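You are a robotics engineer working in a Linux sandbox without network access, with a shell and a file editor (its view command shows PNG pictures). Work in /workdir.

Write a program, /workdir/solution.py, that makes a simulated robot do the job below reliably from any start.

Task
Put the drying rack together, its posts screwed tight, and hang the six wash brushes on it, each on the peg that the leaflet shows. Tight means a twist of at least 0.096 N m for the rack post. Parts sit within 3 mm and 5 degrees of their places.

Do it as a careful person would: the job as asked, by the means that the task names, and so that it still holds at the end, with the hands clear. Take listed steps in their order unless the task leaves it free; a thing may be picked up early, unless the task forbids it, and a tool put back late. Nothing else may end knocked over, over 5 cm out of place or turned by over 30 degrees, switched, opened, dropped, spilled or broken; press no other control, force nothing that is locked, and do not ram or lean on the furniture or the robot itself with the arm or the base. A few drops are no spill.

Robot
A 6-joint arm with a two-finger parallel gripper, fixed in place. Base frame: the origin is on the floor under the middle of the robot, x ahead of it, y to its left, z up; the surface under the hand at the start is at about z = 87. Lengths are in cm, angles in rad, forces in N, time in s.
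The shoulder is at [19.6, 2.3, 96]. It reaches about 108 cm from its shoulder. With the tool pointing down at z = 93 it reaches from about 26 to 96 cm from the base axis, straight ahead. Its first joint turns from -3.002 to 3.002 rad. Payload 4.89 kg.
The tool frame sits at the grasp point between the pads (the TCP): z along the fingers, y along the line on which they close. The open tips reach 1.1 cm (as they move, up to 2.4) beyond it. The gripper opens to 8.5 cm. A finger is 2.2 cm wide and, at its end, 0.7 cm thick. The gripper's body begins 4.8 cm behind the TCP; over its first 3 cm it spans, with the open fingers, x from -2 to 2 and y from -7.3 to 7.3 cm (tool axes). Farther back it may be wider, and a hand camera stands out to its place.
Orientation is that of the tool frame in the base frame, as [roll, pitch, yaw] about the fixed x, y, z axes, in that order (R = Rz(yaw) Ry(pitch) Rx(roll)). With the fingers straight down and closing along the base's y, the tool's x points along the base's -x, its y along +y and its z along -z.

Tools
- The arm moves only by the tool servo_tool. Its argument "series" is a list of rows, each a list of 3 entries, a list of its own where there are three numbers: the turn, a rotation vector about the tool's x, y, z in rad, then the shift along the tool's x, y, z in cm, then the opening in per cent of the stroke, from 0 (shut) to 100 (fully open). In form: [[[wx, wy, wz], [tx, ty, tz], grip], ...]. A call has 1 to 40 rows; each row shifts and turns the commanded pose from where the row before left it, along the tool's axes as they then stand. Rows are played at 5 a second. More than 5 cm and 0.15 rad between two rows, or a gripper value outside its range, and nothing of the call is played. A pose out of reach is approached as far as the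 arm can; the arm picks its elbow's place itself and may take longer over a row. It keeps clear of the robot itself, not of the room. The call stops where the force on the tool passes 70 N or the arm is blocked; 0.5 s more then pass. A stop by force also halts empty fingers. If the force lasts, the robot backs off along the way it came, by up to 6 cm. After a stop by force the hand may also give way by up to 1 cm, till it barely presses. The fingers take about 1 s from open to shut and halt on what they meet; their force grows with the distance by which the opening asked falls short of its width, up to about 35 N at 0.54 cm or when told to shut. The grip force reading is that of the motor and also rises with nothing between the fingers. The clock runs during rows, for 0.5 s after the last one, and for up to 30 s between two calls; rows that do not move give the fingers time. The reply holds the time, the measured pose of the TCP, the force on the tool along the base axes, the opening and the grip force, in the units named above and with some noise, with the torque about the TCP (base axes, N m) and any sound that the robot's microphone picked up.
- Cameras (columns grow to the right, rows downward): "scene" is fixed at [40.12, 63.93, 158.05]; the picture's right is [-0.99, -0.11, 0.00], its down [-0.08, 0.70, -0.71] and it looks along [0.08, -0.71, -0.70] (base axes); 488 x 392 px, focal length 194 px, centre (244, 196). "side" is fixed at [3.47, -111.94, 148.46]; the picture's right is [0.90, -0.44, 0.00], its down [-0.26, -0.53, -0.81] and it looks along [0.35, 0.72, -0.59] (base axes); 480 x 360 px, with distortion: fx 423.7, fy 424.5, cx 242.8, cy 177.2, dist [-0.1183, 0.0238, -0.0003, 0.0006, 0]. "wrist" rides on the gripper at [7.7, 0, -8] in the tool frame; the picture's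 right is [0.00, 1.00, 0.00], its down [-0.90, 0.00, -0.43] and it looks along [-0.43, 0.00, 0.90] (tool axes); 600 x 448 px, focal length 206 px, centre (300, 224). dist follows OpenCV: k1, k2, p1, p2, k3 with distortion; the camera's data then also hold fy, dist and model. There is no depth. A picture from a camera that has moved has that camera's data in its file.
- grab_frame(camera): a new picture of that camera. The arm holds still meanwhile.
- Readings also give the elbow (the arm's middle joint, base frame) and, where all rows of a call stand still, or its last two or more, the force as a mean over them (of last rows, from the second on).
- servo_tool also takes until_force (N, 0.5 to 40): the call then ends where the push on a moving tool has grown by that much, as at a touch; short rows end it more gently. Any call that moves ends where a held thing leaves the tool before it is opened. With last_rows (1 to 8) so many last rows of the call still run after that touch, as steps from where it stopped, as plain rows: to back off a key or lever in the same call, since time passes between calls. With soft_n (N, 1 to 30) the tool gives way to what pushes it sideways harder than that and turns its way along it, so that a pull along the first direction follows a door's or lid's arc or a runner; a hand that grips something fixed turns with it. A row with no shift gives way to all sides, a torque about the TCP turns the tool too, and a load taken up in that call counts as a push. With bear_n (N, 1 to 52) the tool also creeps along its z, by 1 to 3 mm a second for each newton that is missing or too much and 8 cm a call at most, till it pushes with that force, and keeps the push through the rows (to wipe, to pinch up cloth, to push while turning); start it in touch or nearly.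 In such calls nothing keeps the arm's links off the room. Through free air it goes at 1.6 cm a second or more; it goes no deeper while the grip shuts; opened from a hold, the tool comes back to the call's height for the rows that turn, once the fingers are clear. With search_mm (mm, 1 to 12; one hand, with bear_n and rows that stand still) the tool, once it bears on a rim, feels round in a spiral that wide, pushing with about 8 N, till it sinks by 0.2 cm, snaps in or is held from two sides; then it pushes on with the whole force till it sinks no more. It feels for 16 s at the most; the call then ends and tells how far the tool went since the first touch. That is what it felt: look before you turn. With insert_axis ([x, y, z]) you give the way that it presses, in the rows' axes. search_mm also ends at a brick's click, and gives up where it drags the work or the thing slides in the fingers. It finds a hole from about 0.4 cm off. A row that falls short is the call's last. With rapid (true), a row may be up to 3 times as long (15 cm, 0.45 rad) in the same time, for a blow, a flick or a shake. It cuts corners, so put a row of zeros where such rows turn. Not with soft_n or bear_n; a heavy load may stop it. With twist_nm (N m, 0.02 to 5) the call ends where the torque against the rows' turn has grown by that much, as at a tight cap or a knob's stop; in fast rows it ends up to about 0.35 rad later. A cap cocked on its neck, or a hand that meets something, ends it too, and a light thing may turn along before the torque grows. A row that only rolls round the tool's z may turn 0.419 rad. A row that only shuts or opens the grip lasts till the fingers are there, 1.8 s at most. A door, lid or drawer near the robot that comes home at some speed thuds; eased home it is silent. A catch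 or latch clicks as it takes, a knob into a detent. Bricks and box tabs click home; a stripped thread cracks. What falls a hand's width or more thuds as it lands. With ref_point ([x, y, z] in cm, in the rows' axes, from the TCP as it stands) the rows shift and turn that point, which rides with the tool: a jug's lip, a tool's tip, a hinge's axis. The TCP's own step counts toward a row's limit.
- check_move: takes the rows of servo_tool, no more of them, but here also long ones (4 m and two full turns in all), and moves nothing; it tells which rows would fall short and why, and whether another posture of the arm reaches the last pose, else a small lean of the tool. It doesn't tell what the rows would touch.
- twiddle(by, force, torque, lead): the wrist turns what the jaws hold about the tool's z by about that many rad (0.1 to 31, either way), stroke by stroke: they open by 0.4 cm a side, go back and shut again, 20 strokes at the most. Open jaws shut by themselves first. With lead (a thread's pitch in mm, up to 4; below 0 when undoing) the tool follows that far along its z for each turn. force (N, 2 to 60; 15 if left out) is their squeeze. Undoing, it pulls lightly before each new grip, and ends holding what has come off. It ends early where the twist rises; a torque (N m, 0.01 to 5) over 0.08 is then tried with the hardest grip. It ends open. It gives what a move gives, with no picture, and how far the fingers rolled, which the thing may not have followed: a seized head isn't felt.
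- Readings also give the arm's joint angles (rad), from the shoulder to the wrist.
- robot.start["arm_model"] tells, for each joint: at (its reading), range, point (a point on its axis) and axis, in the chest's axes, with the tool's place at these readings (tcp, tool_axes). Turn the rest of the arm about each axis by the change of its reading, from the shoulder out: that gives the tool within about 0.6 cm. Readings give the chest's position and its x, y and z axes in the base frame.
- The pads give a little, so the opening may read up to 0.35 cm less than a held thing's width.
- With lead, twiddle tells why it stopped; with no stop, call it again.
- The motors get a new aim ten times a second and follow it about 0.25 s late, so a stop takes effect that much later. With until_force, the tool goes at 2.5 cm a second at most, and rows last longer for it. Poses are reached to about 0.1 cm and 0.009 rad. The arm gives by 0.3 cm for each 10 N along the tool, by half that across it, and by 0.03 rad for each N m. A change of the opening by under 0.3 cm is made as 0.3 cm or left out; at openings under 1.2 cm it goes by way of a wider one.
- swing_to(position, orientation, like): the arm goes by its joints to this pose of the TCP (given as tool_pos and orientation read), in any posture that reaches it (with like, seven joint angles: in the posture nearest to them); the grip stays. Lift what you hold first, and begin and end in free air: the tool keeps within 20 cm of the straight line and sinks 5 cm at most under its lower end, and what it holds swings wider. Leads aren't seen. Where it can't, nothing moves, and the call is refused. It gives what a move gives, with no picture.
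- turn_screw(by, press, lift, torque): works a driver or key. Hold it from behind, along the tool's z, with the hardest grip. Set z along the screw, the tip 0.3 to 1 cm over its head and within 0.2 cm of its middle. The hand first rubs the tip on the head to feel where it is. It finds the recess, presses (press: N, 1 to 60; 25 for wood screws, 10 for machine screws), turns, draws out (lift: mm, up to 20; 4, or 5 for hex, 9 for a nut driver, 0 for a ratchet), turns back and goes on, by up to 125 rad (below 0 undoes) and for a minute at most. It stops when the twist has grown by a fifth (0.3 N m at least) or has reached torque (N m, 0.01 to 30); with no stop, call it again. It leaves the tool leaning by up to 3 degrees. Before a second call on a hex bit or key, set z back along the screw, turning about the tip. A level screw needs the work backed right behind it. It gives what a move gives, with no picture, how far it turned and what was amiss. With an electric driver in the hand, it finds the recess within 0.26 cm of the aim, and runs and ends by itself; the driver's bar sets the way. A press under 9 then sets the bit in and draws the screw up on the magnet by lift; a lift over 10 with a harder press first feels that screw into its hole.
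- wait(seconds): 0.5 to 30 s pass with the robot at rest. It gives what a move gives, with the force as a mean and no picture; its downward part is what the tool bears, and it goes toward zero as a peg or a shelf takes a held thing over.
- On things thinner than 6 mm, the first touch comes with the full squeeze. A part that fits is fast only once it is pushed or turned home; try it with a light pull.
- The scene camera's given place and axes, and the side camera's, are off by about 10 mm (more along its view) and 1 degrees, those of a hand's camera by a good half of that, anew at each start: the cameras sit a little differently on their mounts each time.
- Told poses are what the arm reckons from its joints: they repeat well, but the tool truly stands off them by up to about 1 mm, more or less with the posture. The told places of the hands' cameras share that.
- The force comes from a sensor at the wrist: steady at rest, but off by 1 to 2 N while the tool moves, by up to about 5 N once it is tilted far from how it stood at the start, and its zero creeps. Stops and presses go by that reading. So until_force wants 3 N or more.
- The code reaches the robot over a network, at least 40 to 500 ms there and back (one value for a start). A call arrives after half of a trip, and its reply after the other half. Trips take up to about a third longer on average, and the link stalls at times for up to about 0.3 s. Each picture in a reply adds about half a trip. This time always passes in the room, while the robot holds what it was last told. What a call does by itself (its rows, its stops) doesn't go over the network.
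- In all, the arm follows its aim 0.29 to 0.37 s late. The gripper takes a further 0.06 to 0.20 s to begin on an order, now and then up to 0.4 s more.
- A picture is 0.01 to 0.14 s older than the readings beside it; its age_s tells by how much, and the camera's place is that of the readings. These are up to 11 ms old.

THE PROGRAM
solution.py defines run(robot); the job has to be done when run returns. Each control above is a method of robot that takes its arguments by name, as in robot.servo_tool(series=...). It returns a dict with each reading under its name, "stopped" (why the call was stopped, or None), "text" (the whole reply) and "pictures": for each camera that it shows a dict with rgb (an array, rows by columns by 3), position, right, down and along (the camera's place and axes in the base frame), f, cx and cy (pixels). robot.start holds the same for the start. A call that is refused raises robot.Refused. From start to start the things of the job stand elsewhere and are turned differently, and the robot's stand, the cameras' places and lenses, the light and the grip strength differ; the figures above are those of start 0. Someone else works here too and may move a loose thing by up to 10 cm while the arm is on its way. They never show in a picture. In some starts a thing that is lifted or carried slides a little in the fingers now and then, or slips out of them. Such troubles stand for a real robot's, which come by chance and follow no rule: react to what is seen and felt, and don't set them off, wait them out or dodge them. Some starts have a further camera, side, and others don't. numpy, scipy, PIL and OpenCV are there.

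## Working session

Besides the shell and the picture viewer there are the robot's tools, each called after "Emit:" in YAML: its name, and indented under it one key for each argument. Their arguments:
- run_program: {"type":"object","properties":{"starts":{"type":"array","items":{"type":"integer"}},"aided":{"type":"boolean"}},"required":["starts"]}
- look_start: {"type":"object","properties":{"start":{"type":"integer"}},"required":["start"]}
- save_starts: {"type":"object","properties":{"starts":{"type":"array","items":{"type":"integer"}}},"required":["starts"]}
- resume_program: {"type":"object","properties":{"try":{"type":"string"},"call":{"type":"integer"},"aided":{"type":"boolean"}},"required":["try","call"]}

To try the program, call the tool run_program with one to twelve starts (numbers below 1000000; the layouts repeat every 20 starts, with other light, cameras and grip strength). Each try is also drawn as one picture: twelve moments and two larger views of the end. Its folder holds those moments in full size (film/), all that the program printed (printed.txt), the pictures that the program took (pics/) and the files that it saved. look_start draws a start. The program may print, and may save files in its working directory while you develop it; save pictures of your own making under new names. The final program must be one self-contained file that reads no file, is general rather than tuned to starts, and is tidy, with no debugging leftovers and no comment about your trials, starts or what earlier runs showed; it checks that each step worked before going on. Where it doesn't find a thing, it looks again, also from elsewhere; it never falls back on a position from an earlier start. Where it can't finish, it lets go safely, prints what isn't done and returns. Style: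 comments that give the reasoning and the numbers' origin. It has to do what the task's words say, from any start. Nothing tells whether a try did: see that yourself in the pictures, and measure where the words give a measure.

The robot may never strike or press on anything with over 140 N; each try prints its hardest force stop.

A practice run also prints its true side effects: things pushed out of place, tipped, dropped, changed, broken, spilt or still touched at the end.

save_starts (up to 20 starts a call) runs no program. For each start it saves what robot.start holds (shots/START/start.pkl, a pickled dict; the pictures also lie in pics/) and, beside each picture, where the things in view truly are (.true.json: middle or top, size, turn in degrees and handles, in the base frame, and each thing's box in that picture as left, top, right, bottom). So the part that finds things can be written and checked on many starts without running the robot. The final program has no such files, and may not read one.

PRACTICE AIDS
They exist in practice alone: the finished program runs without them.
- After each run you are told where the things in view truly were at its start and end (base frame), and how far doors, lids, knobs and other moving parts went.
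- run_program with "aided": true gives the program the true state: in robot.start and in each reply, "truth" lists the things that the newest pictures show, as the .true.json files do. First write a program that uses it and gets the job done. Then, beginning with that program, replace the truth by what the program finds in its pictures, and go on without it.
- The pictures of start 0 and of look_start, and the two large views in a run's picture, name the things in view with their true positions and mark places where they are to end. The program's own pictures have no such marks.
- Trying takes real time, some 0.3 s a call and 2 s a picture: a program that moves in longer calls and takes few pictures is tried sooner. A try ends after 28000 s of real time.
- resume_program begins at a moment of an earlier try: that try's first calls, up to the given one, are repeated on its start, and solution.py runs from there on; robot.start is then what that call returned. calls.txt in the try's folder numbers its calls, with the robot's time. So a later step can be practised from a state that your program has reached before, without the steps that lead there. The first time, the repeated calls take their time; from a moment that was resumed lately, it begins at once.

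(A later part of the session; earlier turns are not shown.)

```bash
cd /workdir && cat src/f_bench.py
```

```text
# ---------------------------------------------------------------------------------------------
# The bench: what is known to be where, how to get about, and how to look for things.
# ---------------------------------------------------------------------------------------------
# A doubt of a pose is four numbers: sideways and up in cm, tilt and turn in rad. One view tells
# little about depth, so a thing whose height is known is fitted in its plane only.
IN_PLANE = (0.4, 0.0, 0.0, 0.04)
TABLE = 87.0  # the height that the task gives; a touch finds it exactly


def raised(T, height):
    return shift(z=height) @ T


class Thing:
    def __init__(self, part):
        self.part = part
        self.T = None  # where it was last seen
        self.lost = True  # it isn't known to be there now
        self.seat = None  # its pose in the base's axes, once it is seen in its place
        self.tight = False  # of a post: the twist was felt
        self.tried = []  # the grips that it has been taken by
        self.missed = []  # the places on it where the fingers have failed since it was last held

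    @property
    def middle(self):
        return apply(self.T, self.part.middle)


class Bench:
    def __init__(self, robot):
        self.robot, self.arm = robot, Arm(robot)
        self.lens = None
        self.base, self.rail, self.holder = Thing(BASE), Thing(RAIL), Thing(HOLDER)
        self.dishes, self.posts = [Thing(DISH), Thing(DISH)], [Thing(POST), Thing(POST)]
        self.brushes = [Thing(part) for part in BRUSHES]
        self.things = [self.base, *self.posts, self.holder, *self.dishes, self.rail, *self.brushes]
        self.flat = [*self.dishes, self.rail, *self.brushes]  # these are long in x, and can land on edge
        self.held = self.grip = self.hold = None  # the thing in the hand, and the tool in its axes
        # The desk's axes are those of the base as first found, with y toward the leaflet. Until
        # then the whole table counts as filled to the leaflet's height, 26.5 cm.
        self.desk = shift(z=TABLE)
        self.fixtures = [block((-200, -200, -50), (200, 200, 27.5), self.desk)]
        self.rest_bars = {}

    @property
    def table(self):
        return self.desk[2, 3]

    def on_table(self, T):
        return level(*T[:2, 3], self.table, heading(T))

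    def inward(self, place):
        """The heading from a place to the arm's foot: the camera's easiest side."""
        return bearing(self.arm.chain.foot[:2] - place[:2])

    def outward(self, place, angle):
        """The turn that leans the fingers at a place away from the foot, and so brings the wrist nearer."""
        return spin(apply(spin(Z, self.inward(place)), Y), angle)

    def from_front(self, place):
        """The side, counted from the inward one, that is the desk's front."""
        return wrap(heading(self.desk) - np.pi / 2 - self.inward(place))

    # Getting about.

    def blocks(self, *without):
        return [one for thing in self.things if thing.T is not None and thing not in without
                for one in thing.part.blocks(thing.T)]

    def room(self, *without, width=None, loaded=True):
        """The room without some things; leaving out the base leaves out what sits on it."""
        if self.base in without:
            without += tuple(thing for thing in self.things if thing.seat is not None)
        load = frame_points(self.held.part.blocks(inv(self.hold))) if self.held and loaded else None
        blocks = self.fixtures + sum(self.rest_bars.values(), []) + self.blocks(self.held, *without)
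        return Room(self.arm, blocks, load, width)

    def way_to(self, goal):
        foot = self.arm.chain.foot
        middle = bearing(goal[:3, 3] + self.arm.aim[:3, 3] - 2 * foot)
        # Stations: before the base, at an easy reach, and before either end of the way.
        stations = [apply(self.desk, (0, -12, 0))[:2], foot[:2] + 50 * np.array([np.cos(middle), np.sin(middle)]),
                    *(T[:2, 3] - 12 * self.desk[:2, 1] for T in (self.arm.aim, goal))]
        return self.room().path(self.arm.aim, goal, self.table + np.array([6, 8, 11, 15, 20, 25, 31]), stations)

    def travel(self, goal, **pace):
        way = self.way_to(goal)
        if way is None:
            raise Trouble("no clear way leads to %s" % np.round(goal[:3, 3]))
        self.arm.go(*way, **pace)

    # Looking.

    def snap(self):
        picture = self.robot.grab_frame(camera="wrist")["pictures"]["wrist"]
        if self.lens is None:
            self.lens = Lens(inv(self.arm.T) @ told_camera(picture))
        # The picture's axes are given more finely than the tool's angles.
        hand = pose(self.arm.T[:3, 3], (told_camera(picture) @ inv(self.lens.told))[:3, :3])
        if self.held:
            self.held.T = hand @ inv(self.hold)
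        return View(picture, hand, self.arm.width, self.lens)

    def view_from(self, goal):
        """A view from this pose, or from as near to it as an empty hand gets. None if no way leads there."""
        way = self.way_to(goal)
        if way is None:
            return None
        try:
            self.arm.go(*way)
        except Trouble:
            if self.held:
                raise
        return self.snap()

    def look(self, target, distance, sides, tilt=0.0, most=1):
        """Views of a place from the first `most` of these sides that the arm can get to. The
        sides count from the inward one; where the arm is too short, the hand leans outward."""
        views, inward = [], self.inward(target)
        for side in sides:
            room = self.room()
            turns = (self.outward(target, away) @ hand_turn(inward + side, tilt) for away in (0.0, 0.2, 0.4, 0.6))
            poses = (gaze(self.lens.mount, target, turn, distance) for turn in turns)
            taken = (self.view_from(T) for T in poses if room.gap(T, raised(T, -2)) > 2.0)
            views += itertools.islice(filter(None, taken), 1)
            if len(views) == most:
                break
        return views

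    def measure(self, thing, T, views, doubt, pivot=None):
        """Fit a thing near T. The doubt holds about its middle, or, as six numbers, in the axes
        of a given pivot. The posts and the rail, once seated, count as part of the base."""
        part = thing.part
        if pivot is None:
            pivot, doubt = pose(part.middle, T[:3, :3].T), np.array(doubt)[[0, 0, 1, 2, 2, 3]]
        places = {other: other.T for other in self.things if not other.lost or other is self.base}
        places.update({other: T @ other.seat for other in self.things if thing is self.base and other.seat is not None})
        places[thing] = T
        joined = [other for other in (*self.posts, self.rail) if thing is self.base and other.seat is not None]
        pairs = []
        for piece in [thing] + joined:
            edges = Edges(moved(inv(T @ pivot) @ places[piece], piece.part.edges.table))
            screens = sum((other.part.blocks(place) for other, place in places.items() if other is not piece), [])
            pairs += [(edges, view.behind(screens)) for view in views]
        found = fit(pairs, T @ pivot, doubt)
        found.T = found.T @ inv(pivot)
        paint = apply(found.T, part.paint)
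        agree = [one for _, view in pairs[:len(views)]
                 for one in part.likeness(tone(view.colours(paint)) - view.wood)[view.shows(paint)]]
        found.likeness = np.sum(agree) / max(len(agree), 4)
        return found

    def follow(self, thing, T, views, doubts, pivot=None):
        """Fit a thing under ever wider doubts. It counts as having moved farther only if that
        fits clearly better: the fits of a thing that stood still differ by up to 0.07, or a few points."""
        best = None
        for doubt in doubts:
            found = self.measure(thing, T, views, doubt, pivot)
            if best is None or (found.score > best.score + 0.08 and found.hits > best.hits + 6):
                best = found
        return best

    def settle(self, thing, T):
        """Note where a thing is. What sits on the base goes with it, and a brush that lies at
        the rest's height tells where the rest's bars are."""
        thing.T, thing.lost = T, False
        for other in self.things:
            if thing is self.base and other.seat is not None:
                other.T = T @ other.seat
        if thing in self.brushes and lean(T) < 0.03 and abs(T[2, 3] - self.table - ON_REST) < 0.15:
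            self.rest_bars.setdefault(thing, [block(low, high, T) for low, high in REST_BARS])

    def plausible(self, thing, T):
        """On the desk, not one of the leaflet's drawings, and not in the place of its twin."""
        middle = apply(T, thing.part.middle)
        x, y, _ = apply(inv(self.desk), middle)
        twins = [other for other in self.things if other.part is thing.part and other is not thing and not other.lost]
        return (-55 < x < 35 and -35 < y < (5.5 if abs(x) < 18 else 28)
                and all(norm((twin.middle - middle)[:2]) > 1.7 for twin in twins))

    def spot(self, thing, views, centre, half, rests, doubt=IN_PLANE):
        """The fits that a search of these views leads to, best first. A rest of None is upright."""
        fits = []
        for rest in rests:
            if rest is None:
                places = search_standing(0.99, self.table + 4, self.table + 16, views, centre, half)
                guesses = [shift(x, y, self.table + HOLDER_TOP) for x, y in places]
            else:
                guesses = search_lying(thing.part, raised(rest, self.table), views, centre, half)
            guesses = [T for T in guesses if self.plausible(thing, T)][:6]
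            fits += [self.measure(thing, T, views, doubt) for T in guesses]
        return sorted((found for found in fits if self.plausible(thing, found.T)), key=lambda found: -found.merit)

    # Finding the desk, and the camera's true place.

    def sight_base(self, view, centre, half):
        """The base as one view shows it, while the camera's place is still in doubt."""
        guesses = search_lying(BASE, shift(z=self.table), [view], centre, half)[:4]
        fits = []
        for T in guesses + [self.base.T] * (not self.base.lost):
            T = self.measure(self.base, T, [view], (1.2, 2.0, 0.015, 0.03)).T
            fits.append(self.measure(self.base, T, [view], (0.1, 0.1, 0.1, 0.01, 0.01, 0.01), np.eye(4)))
        return max([found for found in fits if found.count > 200], key=lambda found: found.merit, default=Fit(None))

    def sweep(self, direction):
        """A view outward from 50 cm off the foot, high over whatever stands on the table."""
        place = self.arm.chain.foot * (1, 1, 0) + (50 * np.cos(direction), 50 * np.sin(direction), self.table + 31)
        return self.view_from(pose(place) @ hand_turn(direction + np.pi, -0.35))

    def find_desk(self):
        foot = self.arm.chain.foot
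        swing = PAST_MAST - self.arm.reply["joint angles"][0]
        if swing > 0:  # with its elbow caught behind the mast, the arm can't rise
            self.arm.go(pose(foot) @ spin(Z, swing) @ pose(-foot) @ self.arm.T)
        first = bearing(self.arm.T[:3, 3] - foot)
        self.base.lost = True
        for swing in (0.0, 0.5, -0.5, 1.0, -1.0, 1.5, -1.5, 2.0, -2.0):
            view = self.sweep(first + swing)
            if view is None:
                continue
            eye, along = view.camera[:3, 3], view.camera[:3, 2]
            found = self.sight_base(view, eye + along * (self.table - eye[2]) / along[2], 45)
            if found.merit > 0.45:
                view = self.sweep(bearing(found.T[:3, 3] - foot)) or view
                found = self.sight_base(view, found.T[:3, 3], 20)
            if found.merit > 0.55:
                break
        else:
            raise Trouble("the rack's base is nowhere to be seen")
        # Bare table shows in front of the base, and the leaflet behind it.
        T = self.on_table(found.T)
        patch = box(np.linspace(-12, 12, 25), np.linspace(-20, -7, 14), (0,))

        def woodiness(desk):
            places = apply(desk, patch)
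            hue = (tone(view.colours(places)) - view.wood)[view.shows(places), 1:]
            return np.sum(norm(hue, axis=1) < 0.07) / max(len(hue), 20)

        self.set_desk(max((T, T @ spin(Z, np.pi)), key=woodiness))
        self.settle(self.base, T)
        self.calibrate_camera()

    def set_desk(self, desk):
        """Box in the table, the wall and the leaflet, which leans back at 53 degrees from just
        behind the base. Until the survey, all to the left of the base counts as high as a post."""
        self.desk = desk
        self.fixtures = [block((-200, -32, -50), (200, 40, 0), desk), block((-200, 28, 0), (200, 60, 100), desk),
                         block((-27, 0, -20), (27, 36, 0), desk @ shift(y=6) @ spin(X, np.radians(53))),
                         block((-55, -14, 0), (-16, 30, 20.5), desk)]

    def calibrate_camera(self):
        """Sight the base from several sides, tilts and distances; from afar first, as the
        camera's error may put the base 3 cm from where it seems to be."""
        base, views = self.base, []
        for distance, tilt, sides, most in ((32, 0.0, (0, 1.6, -1.6, 0.9, -0.9), 3), (28, 0.45, (0.3, -0.8, 1.2), 1),
                                            (18, 0.0, (-1.2, 1.2, 0, 2.0, -2.0), 2), (18, 0.45, (0.8, -0.5, 0), 1),
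                                            (20, -0.25, (0, 0.8, -0.8), 1)):
            new = self.look(base.middle - 3 * self.desk[:3, 1], distance, sides, tilt, most)
            sightings = [(view, self.sight_base(view, base.middle, 16)) for view in new]
            sightings = self.sight_again(views, 0.4) + [pair for pair in sightings if pair[1].merit > 0.55]
            views = [view for view, _ in sightings]
            if len(sightings) >= 2:
                last = sightings[-1][1].T
                self.settle(base, calibrate(self.lens, level(*last[:2, 3], base.T[2, 3], heading(last)), sightings)[0])
                self.desk = raised(self.desk, base.T[2, 3] - self.table)
        self.lens.doubt_px = 4
        sightings = self.sight_again(views, 0.2)
        T, agreeing = calibrate(self.lens, base.T, sightings) if len(sightings) >= 5 else (None, 0)
        if agreeing < 5:
            self.lens, self.desk = Lens(self.lens.told), raised(self.desk, TABLE - self.table)
            raise Trouble("only %d views of the base agree" % agreeing)
        self.settle(base, T)
        self.set_desk(T if T[:3, 1] @ self.desk[:3, 1] > 0 else T @ spin(Z, np.pi))
        # The views leave the height in doubt by 0.2 cm, and with it the camera's own; a touch doesn't.
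        self.settle(base, calibrate(self.lens, raised(T, self.touch_base()), sightings, 0.01)[0])
        self.set_desk(base.T if base.T[:3, 1] @ self.desk[:3, 1] > 0 else base.T @ spin(Z, np.pi))

    def sight_again(self, views, doubt):
        fits = [fit([(BASE.edges, view)], self.base.T, np.repeat([doubt, doubt / 40], 3)) for view in views]
        return [(view, found) for view, found in zip(views, fits) if found.merit > 0.55]

    def touch_base(self):
        """How much higher than it looks a light touch finds the base's top, between the studs."""
        tips = tip_reach(self.arm.fingers(1.4))
        place = apply(self.base.T, (0, STUDS[0][1], BASE_TOP + tips))
        room, poses = self.room(), (pose(place) @ hand_turn(self.inward(place) + side) for side in ROUND)
        at = next((T for T in poses if room.gap(raised(T, 1.5), raised(T, 4)) > 1.0), None)
        if at is None:
            return 0.0
        self.travel(raised(at, 1.5))
        touched = self.arm.feel(raised(at, -0.8), 4.0, stride=0.15)
        higher = self.arm.T[2, 3] - at[2, 3]
        self.arm.go(raised(at, 4))
        if not touched or higher > 0.7:
            raise Trouble("the base's top is not felt where it is seen")
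        return higher

    # Finding the things.

    def overview(self, side=0.0):
        """Views of the desk's middle and of its left, from 40 cm and from the front."""
        views = []
        for place, swing in (((-2, -10, 0), 0.0), ((-26, -8, 0), 0.0), ((-18, -6, 0), -1.0)):
            target = apply(self.desk, place)
            front = self.from_front(target) + swing + side
            views += self.look(target, 40, (front, front + 0.5, front - 0.5, 0.0))
        return views

    def review(self, views, centre, half):
        """Check the loose things that these views show, and search them for those that are missing."""
        loose = [thing for thing in self.things if thing.seat is None and thing not in (self.base, self.held)]
        for thing in loose:
            if not thing.lost:
                found = self.measure(thing, thing.T, views, IN_PLANE)
                thing.lost = found.count > 100 and not found.good
        for thing in loose:
            if thing.lost:
                rest = None if thing in self.posts else shift(z=ON_REST) if thing in self.brushes else np.eye(4)
                fits = self.spot(thing, views, centre, half, [rest])
                if fits and fits[0].merit > 0.52:
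                    self.settle(thing, fits[0].T)

    def survey(self):
        self.review(self.overview(), apply(self.desk, (-12, -8, 0)), 36)
        for post in self.posts:
            if post.lost:
                self.find(post)
        # Behind the posts, 6 cm or more from them, stands a jar that is 18 cm high.
        behind = max(apply(inv(self.desk), post.middle)[1] for post in self.posts) + 5.0
        self.fixtures[-1] = block((-55, behind, 0), (-22, 30, 18.2), self.desk)
        for twins in (self.dishes, self.posts):
            twins.sort(key=lambda thing: np.inf if thing.lost else thing.middle @ self.desk[:3, 0])

    def find(self, thing):
        """Look for a thing that may not be where it was: first round there, then all over the desk."""
        part = thing.part
        rests = [raised(rest, z) for rest in part.rests for z in (0.0, 1.3)] + [None] * (part is POST)
        for attempt in range(4):
            if attempt % 2 == 0 and thing.T is not None:
                centre, half = np.r_[thing.middle[:2], self.table], 22
                views = self.look(centre, 34, np.array([0.8, -0.8, 0, 0.4, -0.4]) + 0.3 * attempt, -0.1, 2)
            else:
                centre, half = apply(self.desk, (-10, -5, 0)), 42
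                views = self.overview(0.35 * (attempt - 1))
            if not views:
                continue
            fits = []
            if thing.T is not None:
                fits = [self.follow(thing, thing.T, views, [(far, far, 0.1 * far, 0.1 * far) for far in (0.5, 1.2)])]
            if not fits or fits[0].merit < 0.58:
                fits += self.spot(thing, views, centre, half, rests, (0.6, 0.8, 0.1, 0.05))
            guesses = [found.T for found in sorted(fits, key=lambda found: -found.merit) if found.merit > 0.2]
            for _ in range(2):
                if not guesses:
                    break
                thing.T = guesses[0]
                near = [norm(apply(T, part.middle) - thing.middle) < 6 for T in guesses]
                tilt = -0.25 if thing.middle[2] < self.table + 5 else -0.5
                close = self.look(thing.middle, 22, (0.8, -0.8, 0, 1.6, -1.6), tilt, 2) or views
                found = self.tumbled(thing, list(itertools.compress(guesses, near))[:3], views, close)
                if found.merit > 0.5:
                    self.settle(thing, self.levelled(thing, found, close).T)
                    return self.review(views, centre, half)
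                guesses = [T for T, tried in zip(guesses, near) if not tried]
        raise Missing("the %s is nowhere to be seen" % part.name)

    def tumbled(self, thing, guesses, views, close):
        """Fit a thing that may have fallen on or against something: as guessed, and unless that
        fits well, also rolled and pitched."""
        best, middle = Fit(None), pose(thing.part.middle)
        for pitch, roll in itertools.product((0, 0.3, -0.3), (0, 0.5, -0.5, 1.0, -1.0)):
            for T in guesses:
                start = T @ middle @ spin(Y, pitch) @ spin(X, roll) @ inv(middle)
                found = self.measure(thing, start, views + close, (0.5, 0.8, 0.2, 0.05))
                found = self.measure(thing, found.T, close, (0.2, 0.2, 0.05, 0.02))
                if found.merit > best.merit + 0.03:
                    best = found
            if best.merit > 0.62 or thing not in self.flat:
                break
        return best

    def levelled(self, thing, found, views):
        """The same fit with the thing lying flat or standing upright, unless that fits worse."""
        if thing is self.base and found.T[2, 3] < self.table + 0.35:  # on a dish it would be 0.65 higher
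            return Fit(self.on_table(found.T))
        middle = pose(apply(found.T, thing.part.middle))
        for rest in [np.eye(4), *thing.part.rests]:
            up = found.T[:3, :3] @ rest[2, :3]
            if up[2] > 0.97:
                T = middle @ spin(unit(np.cross(up, Z)), np.arccos(min(up[2], 1))) @ inv(middle) @ found.T
                flat = self.measure(thing, T, views, (0.15, 0.15, 0.0, 0.02))
                if flat.merit > found.merit - 0.03:
                    return flat
        return found
```

```bash
cd /workdir && sed -n 1,290p src/g_job.py
```

```text
# ---------------------------------------------------------------------------------------------
# Handling: taking a thing, bringing it to its seat, and letting go.
# ---------------------------------------------------------------------------------------------
class Handler(Bench):
    """A berth is a list of poses that a thing is to go through, the last being its seat."""

    def drawn_back(self, T, distance):
        """The pose drawn back along the fingers. Where the arm is too short for that, the hand leans."""
        back = T @ shift(z=-distance)
        for away in (0.0, 0.1, 0.2):
            leaning = pose(back[:3, 3]) @ self.outward(back[:3, 3], away) @ pose(turn=back[:3, :3])
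            q = self.arm.chain.joints(leaning)
            if q is not None and q[2] > 0.4:
                break
        return leaning

    def free_grips(self, thing, T, grips):
        """The grips that the hand can take on a thing at T; tight ones come last."""
        grips = [grip for grip in grips if (T @ grip.T)[2, 2] < -0.6]  # from above, within 53 degrees
        rooms = {width: self.room(thing, width=width, loaded=False) for width in {grip.opening for grip in grips}}
        gaps = [min(rooms[grip.opening].gap(T @ grip.T, self.drawn_back(T @ grip.T, grip.clear)), 0.4) for grip in grips]
        return [grips[k] for k in np.argsort(np.negative(gaps), kind="stable") if gaps[k] > 0.12]

    def rough_grips(self, thing):
        """Grips from above, all along a flat thing, however it lies."""
        part, frame, grips = thing.part, level(0, 0, self.table, heading(thing.T)), []
        places = part.edges.place
        for along, deep in itertools.product(part.middle[0] + 1.9 * np.array([0, 1, -1, 2, -2, 3, -3]), (True, False)):
            piece = apply(inv(frame) @ thing.T, places[np.abs(places[:, 0] - along) < 1.1])  # what the pads cover
            if np.abs(along - part.middle[0]) < np.ptp(places[:, 0]) / 2 - 0.8:
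                (x, y, z), (_, width, height) = (piece.min(0) + piece.max(0)) / 2, np.ptp(piece, axis=0)
                tips = (x, y, max(z - 0.25 - deep * min(height / 2, 1.0), 0.13))
                grips += [Grip(tips, width, round(width + 1.2, 1), lean, flip, frame=inv(thing.T) @ frame, rough=True)
                          for lean in (*LEANS, 0.7, -0.7) for flip in FLIPS]
        return grips

    def berth_for(self, thing, grip, hold, berths, reserve=0.0):
        """The first of the berths at which the hand has room to bring the thing and to draw back."""
        room = self.room(thing, width=grip.opening, loaded=False)
        room.reserve = reserve
        for k, berth in enumerate(berths):
            hands = [T @ hold for T in berth]
            if room.gap(*hands, self.drawn_back(hands[-1], grip.clear)) > reserve:
                return k
        return None

    def serving(self, thing, grips, berths):
        """The grips that serve at a berth; first those that leave play for a slide in the fingers."""
        return (grip for reserve in (0.1, 0.02) for grip in grips
                if self.berth_for(thing, grip, grip.T, berths, reserve) is not None)

    def take(self, thing, berths, grips=None):
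        """Grip a thing, if possible in a way that serves at a berth, after a last close look."""
        name, free = thing.part.name, self.free_grips(thing, thing.T, grips or thing.part.grips)
        rough = self.free_grips(thing, thing.T, self.rough_grips(thing)) if thing in self.flat else []
        choice = [grip for kind in (self.serving(thing, free, berths), free, rough)
                  for grip in sorted(kind, key=thing.tried.count)]
        for grip in sorted(choice, key=lambda grip: sum(norm(grip.place - place) < 1.1 for place in thing.missed)):
            if abs(self.arm.width - grip.opening) > 0.25:
                self.arm.fingers(grip.opening)
            way = self.way_to(self.drawn_back(thing.T @ grip.T, grip.clear))
            if way:
                break
        else:
            thing.lost = True
            self.drag_clear(thing)
            raise Trouble("the fingers can't get at the %s as it lay" % name)
        self.arm.go(*way)
        found = self.measure(thing, thing.T, [self.snap()], IN_PLANE)
        if not found.good:
            thing.lost = True
            raise Trouble("the %s is not where it was" % name)
        self.settle(thing, found.T)
        at = thing.T @ grip.T
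        thing.tried.append(grip)
        thing.missed.append(grip.place)
        if self.room(thing, width=grip.opening).gap(at) < 0.05:
            raise Trouble("the %s lies too close to something for this grip" % name)
        thing.lost, thing.tight = True, False  # until it is in the hand: a failed grip may shift it
        self.arm.go(self.drawn_back(at, grip.clear - 1.0), stride=1.0)
        if self.arm.feel(at, 6.0, stride=0.5) and apart(self.arm.T, at) > 0.3:
            raise Trouble("the fingers met something %.1f cm before the %s" % (apart(self.arm.T, at), name))
        self.shut_hand(thing, grip)

    def drag_clear(self, thing):
        """Draw a lying thing sideways, away from what it lies against, with the finger tips resting
        on it. A post rolls under them and goes half as far, so they start as far back as they can."""
        part, along = thing.part, thing.T[:3, np.argmax(thing.part.size)]
        if thing is self.base or abs(along[2]) > 0.5:
            return
        top = apply(thing.T, part.edges.place)[:, 2].max() + tip_reach(self.arm.fingers(1.4))
        room, side = self.room(thing), unit(np.cross(along, Z))
        away = max((side, -side), key=lambda way: room.distances(
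            frame_points(part.blocks(pose(1.5 * way) @ thing.T)))[1:].min())
        for back, flip in itertools.product((0.7, 0.0), FLIPS):
            at = pose(np.r_[thing.middle[:2], top] - back * away) @ hand_turn(bearing(away) + flip)
            drag = pose((1.8 + 2 * back) * away)
            way = room.gap(at, drag @ at) > -0.05 and self.way_to(raised(at, 1.5))
            if way:
                self.arm.go(*way)
                self.arm.feel(raised(at, self.table + tip_reach(1.4) - top), 4.0)
                pressed = raised(self.arm.T, -0.15)
                self.arm.play(self.arm.route([pressed, drag @ pressed], stride=0.15), settle=3)
                return self.lift(3.0)

    def shut_hand(self, thing, grip):
        width = self.arm.fingers(grip.shut)
        if grip.rough and width > 0.3:
            grip.width = width
        if abs(width - grip.width) > 0.35:
            self.arm.fingers(grip.opening)
            raise Trouble("the fingers shut to %.1f cm on the %s" % (width, thing.part.name))
        self.held, self.grip, self.hold = thing, grip, inv(thing.T) @ self.arm.T
        thing.lost, thing.seat, thing.missed = False, None, []

    def lift(self, height):
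        self.arm.go(raised(self.arm.aim, height), stride=0.7)

    def open_hand(self):
        self.held.T, self.held.lost, self.held = self.arm.T @ inv(self.hold), True, None
        self.arm.fingers(self.grip.opening)

    def let_go(self):
        self.open_hand()
        self.arm.go(self.drawn_back(self.arm.aim, self.grip.clear), stride=1.0)

    def regard_held(self, view):
        """See how the thing sits in the fingers: it can slide along the pads and turn between them."""
        doubts = [(0.15, 0.06, 0.05, 0.006, 0.015, 0.01)]
        doubts += [(far, 0.1, far, 0.015, 0.2 * far, 0.02) for far in (0.5, 1.2, 2.5)]
        found = self.follow(self.held, view.hand @ inv(self.hold), [view], doubts, self.hold @ shift(z=1.5))
        if found.score < 0.4:
            name = self.held.part.name
            self.set_down()
            raise Trouble("the %s can't be made out in the fingers" % name)
        self.held.T, self.hold = found.T, inv(found.T) @ view.hand

    def regard_host(self, host, views):
        """See where the base or the rail is now. True if it is seen."""
        base, rail = self.base, self.rail
        if host is base:
            found = self.follow(base, base.T, views, [(far, 0, 0, 0.08 * far) for far in (0.08, 0.3, 1.0)])
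            if found.good:
                self.settle(base, found.T)
            return found.good
        # The whole rack tells where its rail is, even if the fingers hide that. The rail itself
        # tells how far the brushes have tipped it over the front of the posts' shoulders.
        rack, edge = self.measure(base, base.T, views, (0.2, 0.2, 0.1, 0.004, 0.004, 0.01), RAIL_SEAT), shift(y=-0.9)
        found = self.measure(rail, rack.T @ rail.seat, views, (0.03, 0.03, 0.02, 0.02, 0.001, 0.002), edge)
        if rack.good or found.good:
            tipped = np.clip(step_between(rack.T @ RAIL_SEAT, found.T)[3], 0, 0.08)
            rail.T, rail.seat = found.T, RAIL_SEAT @ edge @ spin(X, tipped) @ inv(edge)
        return rack.good or found.good

    def bring(self, thing, host, seats, stand_offs, lift, low_over=None):
        """Bring a thing to the last stand-off before one of its seats on the host, and return that
        seat. At each stand-off one view shows both the thing and the host, so that the errors of
        the camera and of the arm cancel."""
        def berths():
            return [[host.T @ shift(*offset) @ seat for offset in [*stand_offs, (0, 0, 0)]] for seat in seats]

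        if not self.held:
            self.take(thing, berths())
            self.lift(lift)
        k = None if self.grip.rough else self.berth_for(thing, self.grip, self.hold, berths())
        if k is None:
            self.set_down(lambda T: any(self.serving(thing, self.free_grips(thing, T, thing.part.grips), berths())))
            raise Trouble("the %s has to be taken another way" % thing.part.name)
        if low_over is not None and (self.arm.T @ inv(self.hold))[2, 3] < self.table + 6:
            # Carry it low over the table, and raise it only in front of the rack.
            via = self.base.T @ low_over @ self.hold
            if self.room().gap(via) > 0.5 and self.way_to(via):
                self.travel(via)
        last = len(stand_offs) - 1
        for stage in [*range(last + 1), last, last]:
            self.travel(berths()[k][stage] @ self.hold)
            view = self.snap()
            self.regard_held(view)
            if not self.regard_host(host, [view]):
                self.base.lost = True
                raise Trouble("the %s is not where it was" % host.part.name)
            error = step_between(berths()[k][stage], thing.T)
            if stage == last and norm(error[:3]) < 0.25 and norm(error[3:]) < 0.03:
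                break
        self.arm.go(berths()[k][last] @ self.hold, stride=0.5)
        # The arm's least turn, 0.009 rad, moves a post's foot by 0.13 cm: make up for it by a shift.
        for _ in range(2):
            error = np.array(stand_offs[last]) - self.offset(host, seats[k])
            if norm(error) > 0.07:
                self.arm.go(pose(host.T[:3, :3] @ error) @ self.arm.aim)
        return seats[k]

    def offset(self, host, seat):
        """Where the held thing is, from its seat, in the host's axes."""
        return (inv(host.T) @ self.arm.T @ inv(self.hold))[:3, 3] - seat[:3, 3]

    def lower(self, seat, enough):
        """Lower the held thing onto its seat on the base, by feel. If it stops higher than `enough`
        it bears on a rim: then rub it round in small circles till it drops in, or take it up again."""
        start, high = self.arm.aim, self.offset(self.base, seat)[2]
        bottom = raised(start, -high - 0.5)
        for radius in (0.0, 0.2, 0.35, 0.5):  # friction takes 0.1 cm off each
            if radius:
                pressed = raised(start, self.arm.T[2, 3] - start[2, 3] - 0.17)  # the arm gives this much at 5 N
                self.arm.play([shift(x, y) @ pressed for x, y in circle(0, 0, radius)[::2]] + [pressed])
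            self.arm.feel(bottom, 9.0, stride=0.2)
            high = self.offset(self.base, seat)[2]
            if high < enough:
                return
        self.arm.go(start, stride=0.5)
        raise Trouble("the %s stopped %.1f cm over its seat" % (self.held.part.name, high))

    def set_down(self, serves=lambda T: True):
        """Lay the held thing on a free patch of table, if possible in a pose that serves."""
        part, rough, room = self.held.part, self.grip.rough, self.room(width=self.grip.opening)
        poses = [level(x, y, 0, yaw + np.pi / 2) @ pose(-apply(rest, part.middle) * (1, 1, 0)) @ rest
                 for rest in (part.rests[0], np.eye(4)) for y in (-13, -17, -10, -20)
                 for x in (0, -5, 5, -10, 10) for yaw in ROUND]
        # Other people's things lie to the right of the patch where the parts were laid out.
        poses = [self.desk @ T for T in poses if apply(T, part.edges.place)[:, 0].max() < 13.5]
        rolled = spin(X, np.arctan2(*self.held.T[2, 1:3]) if rough else 0.0)  # the fingers stay upright
        hands = [(T, room.grounded(T @ rolled @ self.hold, self.table + 0.1)) for T in poses]
        roomy = [(T, hand) for T, hand in hands if hand[2, 2] < -0.6
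                 and room.gap(hand, raised(hand, 3), hand @ shift(z=-5)) > (3.0 if rough else 1.2)]
        for _, hand in itertools.chain((pair for pair in roomy if serves(pair[0])), roomy):
            way = self.way_to(raised(hand, 3))
            if way:
                self.arm.go(*way)
                self.arm.feel(raised(hand, -1.5), 4.0)
                return self.ease_over() if rough and self.arm.width < part.size[2] + 0.3 else self.let_go()
        raise Trouble("there is no room to lay the %s down" % part.name)

    def ease_over(self):
        """Let go of a thing that stands on edge, and tip it onto its flat side with one finger.
        That finger rises as it pushes, or the thing would only slide along."""
        thing = self.held
        self.open_hand()
        start = self.room().grounded(self.arm.aim, self.table + thing.part.size[2] + 0.15)
        push = (self.grip.opening / 2 + thing.part.size[2] + 0.3) * (0.4 * Z - unit(thing.T[:3, 2] * (1, 1, 0)))
        self.arm.go(start, pose(push) @ start, pose(push + 4 * Z) @ start, stride=0.4)

    def recover(self):
        """After trouble: note if the held thing is gone, and bring empty fingers clear."""
        self.arm.aim = self.arm.T.copy()
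        if self.held and (self.arm.emptied or self.arm.width < self.grip.width - 0.35):
            self.open_hand()
        room, back = self.room(), self.drawn_back(self.arm.aim, 5.0)
        if not self.held and room.gap(self.arm.aim) < 1.0 and room.gaps(back)[0] is not None:
            self.arm.play(self.arm.route([back], stride=1.0))

    def empty_hand(self):
        """Put down what the hand still holds: on a free patch, or else on whatever lies below it."""
        try:
            if self.held:
                self.set_down()
        except Trouble:
            self.recover()
            if self.held:
                self.arm.feel(raised(self.arm.aim, self.table - self.arm.aim[2, 3]), 4.0, stride=0.5)
                self.let_go()


# ---------------------------------------------------------------------------------------------
# The job.
# ---------------------------------------------------------------------------------------------
TWIST = 0.15  # N m: half as much again as is asked, since the wrist's reading is off by up to 0.03
CARRY = 2.6  # cm: the base just passes over the loose parts, and can't tip or fall far


class Job(Handler):
    def know(self, thing):
        """Make sure of the base's place, and of this thing's."""
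        for one in (self.base, thing):
            if one.lost:
                self.find(one)

    def seated(self, thing, place, slack):
        """Whether a thing, where it was last seen, is in this place; if so, that is noted."""
        if thing.seat is None and thing is not self.held and not thing.lost:
            if thing.part.astray(thing.T, place) < slack:
                thing.seat = inv(self.base.T) @ place
        return thing.seat is not None

    def confirm(self, thing, host, seat, views, slack, doubt=IN_PLANE):
        """Check in these views that a thing that was just let go is on its seat on the host."""
        self.settle(thing, host.T @ seat)  # there it would hide some of the host
        self.regard_host(host, views)
        found = self.measure(thing, host.T @ seat, views, doubt)
```

```bash
cd /workdir && sed -n 291,540p src/g_job.py
```

```text
        thing.T, thing.lost = found.T, not found.good
        if not self.seated(thing, host.T @ seat, slack):
            thing.lost = True
            raise Trouble("the %s is not seen in its place" % thing.part.name)

    # The base.

    def shortfall(self, T):
        """By how much the farther stud of a base at T is out of reach for a hand that points down
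        and brings the post."""
        chain = self.arm.chain
        far = max(norm(apply(T, (*stud, 0))[:2] - chain.foot[:2]) for stud in STUDS)
        return far - chain.radius(self.table + STUD_TOP + 1.0 + POST.grips[0].T[2, 3])

    def workable(self, T):
        """Whether, with the base at T, the hand would get at the dishes and the rail, and then,
        with the rack built, at the brushes."""
        def grips(thing):
            return self.free_grips(thing, thing.T, thing.part.grips)

        places = [thing.T for thing in self.things]
        self.settle(self.base, T)
        fine = all(thing.seat is not None or thing.lost or len(grips(thing)) > 3 for thing in (*self.dishes, self.rail))
        for thing, seat in zip((*self.dishes, *self.posts, self.rail), (*DISH_SEATS, *POST_SEATS, RAIL_SEAT)):
            thing.T = T @ seat
        fine = fine and all(brush.lost or any(self.serving(brush, grips(brush), [[self.rail.T @ seat]]))
                            for brush, seat in zip(self.brushes, BRUSH_SEATS))
        for thing, place in zip(self.things, places):
            thing.T = place
        return fine

    def best_stand(self, sliding):
        """The nearest place for the base where it faces the front, leaves room for the fingers
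        round the other things, and has its studs in reach. If it is to slide, the way must be free."""
        now, room = inv(self.desk) @ self.base.T, self.room(self.base, loaded=False)

        def gap(T):
            return room.distances(frame_points(BASE.blocks(self.desk @ T)[:1]))[3:].min()

        def cost(T):
            return (apart(T, now) + 10 * abs(np.sin(heading(T) - heading(now)))
                    + 20 * max(self.shortfall(self.desk @ T) + 0.6, 0) + 6 * max(2.2 - gap(T), 0))

        # The leaflet may stand askew by a quarter: the more to a side, the more to the front.
        stands = [level(x, y, 0, yaw) for x in np.arange(-10, 11.0) for y in np.arange(-14, 0.1, 0.5)
                  for yaw in np.arange(-6, 7) * 0.1 if y <= -0.25 * abs(x) - 12.2 * abs(yaw) - 0.4]
        least = min(0.7, gap(now)) - 0.1
        for T in sorted(stands, key=cost):
            between = [now @ nudge(step_between(now, T) * s) for s in np.linspace(0, 1, 8)[1:-1]] if sliding else []
            if gap(T) > 0.7 and all(gap(step) > least for step in between) and self.workable(self.desk @ T):
                return self.desk @ T
        return self.desk

    def turn_base(self):
        """The brushes can't be hung from the leaflet's side, so the recesses must face the front."""
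        base = self.base
        self.know(base)
        if not self.held and base.T[2, 3] < self.table + 0.35 and base.T[:3, 1] @ self.desk[:3, 1] > 0.94:
            return
        goal = self.best_stand(False)
        if not self.held:
            self.take(base, [[raised(goal, CARRY), goal]])
        # It is turned in front of its place, clear of the leaflet, the way round that the wrist
        # allows. It can tip in the fingers, so it is looked at, and levelled, stage by stage.
        start, (x, y, _) = self.on_table(self.arm.T @ inv(self.hold)), apply(self.desk, (0, -7.5, 0))
        yaws = [heading(T @ inv(self.hold)) for T in self.arm.way(start @ self.hold, goal @ self.hold, swing=1.1)]
        for T in [start, *(level(x, y, self.table, yaw) for yaw in [heading(start), *yaws]), goal]:
            for _ in range(2):
                self.arm.go(raised(T, CARRY) @ self.hold, stride=1.0, swing=0.08)
                self.regard_held(self.snap())
                if lean(base.T) < 0.04:
                    break
        self.arm.go(raised(goal, CARRY) @ self.hold, stride=1.0)
        self.arm.feel(raised(goal, -0.6) @ self.hold, 12.0)  # the base weighs 10 N
        self.leave_base()

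    def draw_base(self):
        """Slide the base, with its dishes, nearer if a stud is out of reach."""
        base = self.base
        for _ in range(3):
            if self.held:
                self.leave_base()
            self.know(base)
            if self.shortfall(base.T) < 0.5 or any(post.tight for post in self.posts):
                return
            goal = self.best_stand(True)
            if self.shortfall(goal) > self.shortfall(base.T) - 0.5:
                return
            self.take(base, [[goal]], FILLED_BASE_GRIPS)
            self.arm.feel(goal @ self.hold, 30.0, stride=0.5)
            self.leave_base()

    def leave_base(self):
        base = self.base
        self.let_go()
        self.settle(base, self.on_table(base.T))
        if not self.regard_host(base, self.look(base.middle, 20, (0, 0.8, -0.8))):
            base.lost = True
            raise Trouble("the base is not where it was put")

    # The parts, in the leaflet's order.

    def put_dish(self, k):
        dish, seat = self.dishes[k], DISH_SEATS[k]
        self.know(dish)
        if self.seated(dish, self.base.T @ seat, 0.3):
            return
        seats = sorted((seat, seat @ spin(Z, np.pi)), key=lambda T: -(self.base.T @ T)[:3, 0] @ dish.T[:3, 0])
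        # Over its recess the dish hides that recess's ends, so the first look is from in front of it.
        self.lower(self.bring(dish, self.base, seats, [(0, -4.5, 2.0), (0, 0, 1.6)], 2.0), 0.3)
        self.let_go()
        self.confirm(dish, self.base, seat, [self.snap()], 0.3)

    def put_post(self, k):
        post, seat = self.posts[k], POST_SEATS[k]
        self.know(post)
        if post.tight and self.seated(post, self.base.T @ seat, 0.3):
            return
        # Before it is screwed, the post rests 0.45 cm over its seat; on top of the stud, 1.25 cm.
        if self.held or POST.astray(post.T, self.base.T @ raised(seat, 0.3)) > 1.2:
            seats = [seat @ spin(Z, turn - np.pi / 2) for turn in ROUND]
            self.lower(self.bring(post, self.base, seats, [(0, 0, 2.2)], 3.0), 0.85)
            if lean(self.arm.T @ DOWN) > 0.04:
                self.let_go()
                raise Trouble("the post stands on its stud, and has to be taken from above")
        else:
            self.take(post, [], POST.grips[:len(ROUND)])
        self.screw(post, self.base.T @ seat)
        views = self.look(apply(post.T, (0, 0, 10)), 24, (0.5, -0.5, 0, 1.0, -1.0), -0.6)
        self.confirm(post, self.base, seat, views, 0.3, (0.4, 0, 0, 0))

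    def screw(self, post, stud):
        """Centre the hand over the stud, and turn the post that it holds there until it is tight."""
        post.T, post.lost, self.held = stud, True, None
        self.arm.fingers(2.8)
        self.arm.go(level(*stud[:2, 3], self.arm.aim[2, 3], heading(self.arm.aim)) @ DOWN, stride=0.5)
        for _ in range(2):  # the thread has four turns of 1 mm, and a call rolls three
            self.arm.adopt(self.robot.twiddle(by=31, force=25, torque=TWIST, lead=1.0))
            post.tight = "torque asked" in self.arm.stopped
            if post.tight:
                break
        self.arm.fingers(3.6)
        self.arm.go(self.drawn_back(self.arm.aim, stud[2, 3] + POST_TOP + 3.8 - self.arm.aim[2, 3]), stride=1.0)
        if not post.tight:
            raise Trouble("the post does not come tight")

    def put_rail(self):
        rail, seat = self.rail, RAIL_SEAT
        self.know(rail)
        if self.seated(rail, self.base.T @ seat, 0.3):
            return
        self.bring(rail, self.base, [seat], [(0, -4.0, 2.8), (0, 0, 2.8)], 2.0, shift(0, -11, 2.5))
        self.lower(seat, 0.3)
        # The holes' play lets the brushes tip the rail by up to 5 degrees, unless it already bears
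        # on the pins from behind. So draw it forward by that play, 0.13 cm, before letting go.
        here, forward = self.arm.T, pose(-0.15 * self.base.T[:3, 1])
        self.arm.go(raised(here, 0.25), forward @ raised(here, 0.25), forward @ raised(here, 0.03), stride=0.1)
        self.let_go()
        self.confirm(rail, self.base, seat, [self.snap()], 0.3)

    def hang_brush(self, k):
        brush, rail, seat = self.brushes[k], self.rail, BRUSH_SEATS[k]
        hung = raised(seat, -EYE_PLAY)
        self.know(brush)
        if self.seated(brush, rail.T @ hung, 0.7):
            return
        self.bring(brush, rail, [seat], [(0, -3.6, 0), (0, -2.5, 0)], 2.0, level(PEGS[k] / 2, -7.0, 3.0, np.pi / 2))
        start = self.arm.aim
        self.arm.feel(pose(-self.offset(rail, seat)[1] * rail.T[:3, 1]) @ start, 3.0, stride=0.2)
        if self.offset(rail, seat)[1] < -0.3:
            self.arm.go(start, stride=0.5)
            raise Trouble("the %s met the peg's knob" % brush.part.name)
        self.arm.go(raised(self.arm.aim, 0.07 - EYE_PLAY), stride=0.1)
        here = self.arm.aim
        beyond = self.leave_brush(brush, hung)
        if abs(beyond) > 0.2:  # take it again, and move it most of that way: the measure has its error, too
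            there = pose(-0.8 * beyond * rail.T[:3, 1]) @ here
            self.arm.go(here, stride=0.7)
            self.shut_hand(brush, self.grip)
            self.arm.go(raised(here, 0.25), raised(there, 0.25), raised(there, 0.07), stride=0.1)
            self.leave_brush(brush, hung)

    def leave_brush(self, brush, seat):
        """Let go, and return how far beyond its seat the brush's handle is. Once the peg has
        fixed its height, one view tells that to 0.1 cm."""
        self.let_go()
        self.confirm(brush, self.rail, seat, [self.snap()], 0.7, (0.4, 0.05, 0.04, 0.1))
        return apply(inv(self.rail.T) @ brush.T, (-3, 0, 0))[1] - seat[1, 3]

    def inspect(self):
        """Look the rack over from two sides, with the hand well clear of it. What is not seen in
        its place is to be done again. The brushes hide the posts, but the rail vouches for those."""
        target = apply(self.base.T, (0, 0, 11))
        front = self.from_front(target)
        views = sum((self.look(target, 27, front + side * np.array([1, 0.5, 1.6, 0]), -0.6) for side in (0.45, -0.45)), [])
        self.regard_host(self.base, views)
        for thing in self.things:
            if thing.seat is not None and not (thing in self.posts and self.rail.seat is not None):
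                fits = [self.measure(thing, thing.T, [view], (0.3, 0.2, 0.03, 0.03)) for view in views]
                there = [found.good and thing.part.astray(found.T, thing.T) < 0.8 for found in fits if found.count > 60]
                if there and not any(there):
                    thing.seat, thing.lost = None, True

    def attempt(self, name, step, *details):
        """Try a step until it works. Each try begins with what is known by then."""
        for count in range(10):
            try:
                if count:
                    self.recover()
                if count % 4 == 3 and self.held not in (None, self.base):
                    self.set_down()  # to take it afresh, in another way
                step(*details)
                return True
            except (Trouble, self.robot.Refused, np.linalg.LinAlgError) as trouble:
                print("%s: %s" % (name, trouble))
                if isinstance(trouble, Missing):
                    break
        return False

    def assemble(self):
        """Go through the leaflet's steps. Only a brush can be left out without harm to the rest."""
        frame = [("turn the base", self.turn_base), ("left dish", self.put_dish, 0), ("right dish", self.put_dish, 1),
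                 ("draw the base near", self.draw_base), ("right post", self.put_post, 1),
                 ("left post", self.put_post, 0), ("rail", self.put_rail)]
        for step in frame + [(part.name, self.hang_brush, k) for k, part in enumerate(BRUSHES)]:
            if not self.attempt(*step):
                self.attempt("let go", self.empty_hand)
                if step in frame:
                    return

    def work(self):
        parts = [*self.dishes, *self.posts, self.rail, *self.brushes]
        if self.attempt("find the desk", self.find_desk) and self.attempt("survey", self.survey):
            for _ in range(3):
                self.assemble()
                self.attempt("inspect", self.inspect)
                if all(thing.seat is not None for thing in parts):
                    break
        missing = [thing.part.name for thing in parts if thing.seat is None]
        print("Not in place: %s." % ", ".join(missing) if missing else "The rack is built, and the brushes hang on it.")


def run(robot):
    Job(robot).work()
```

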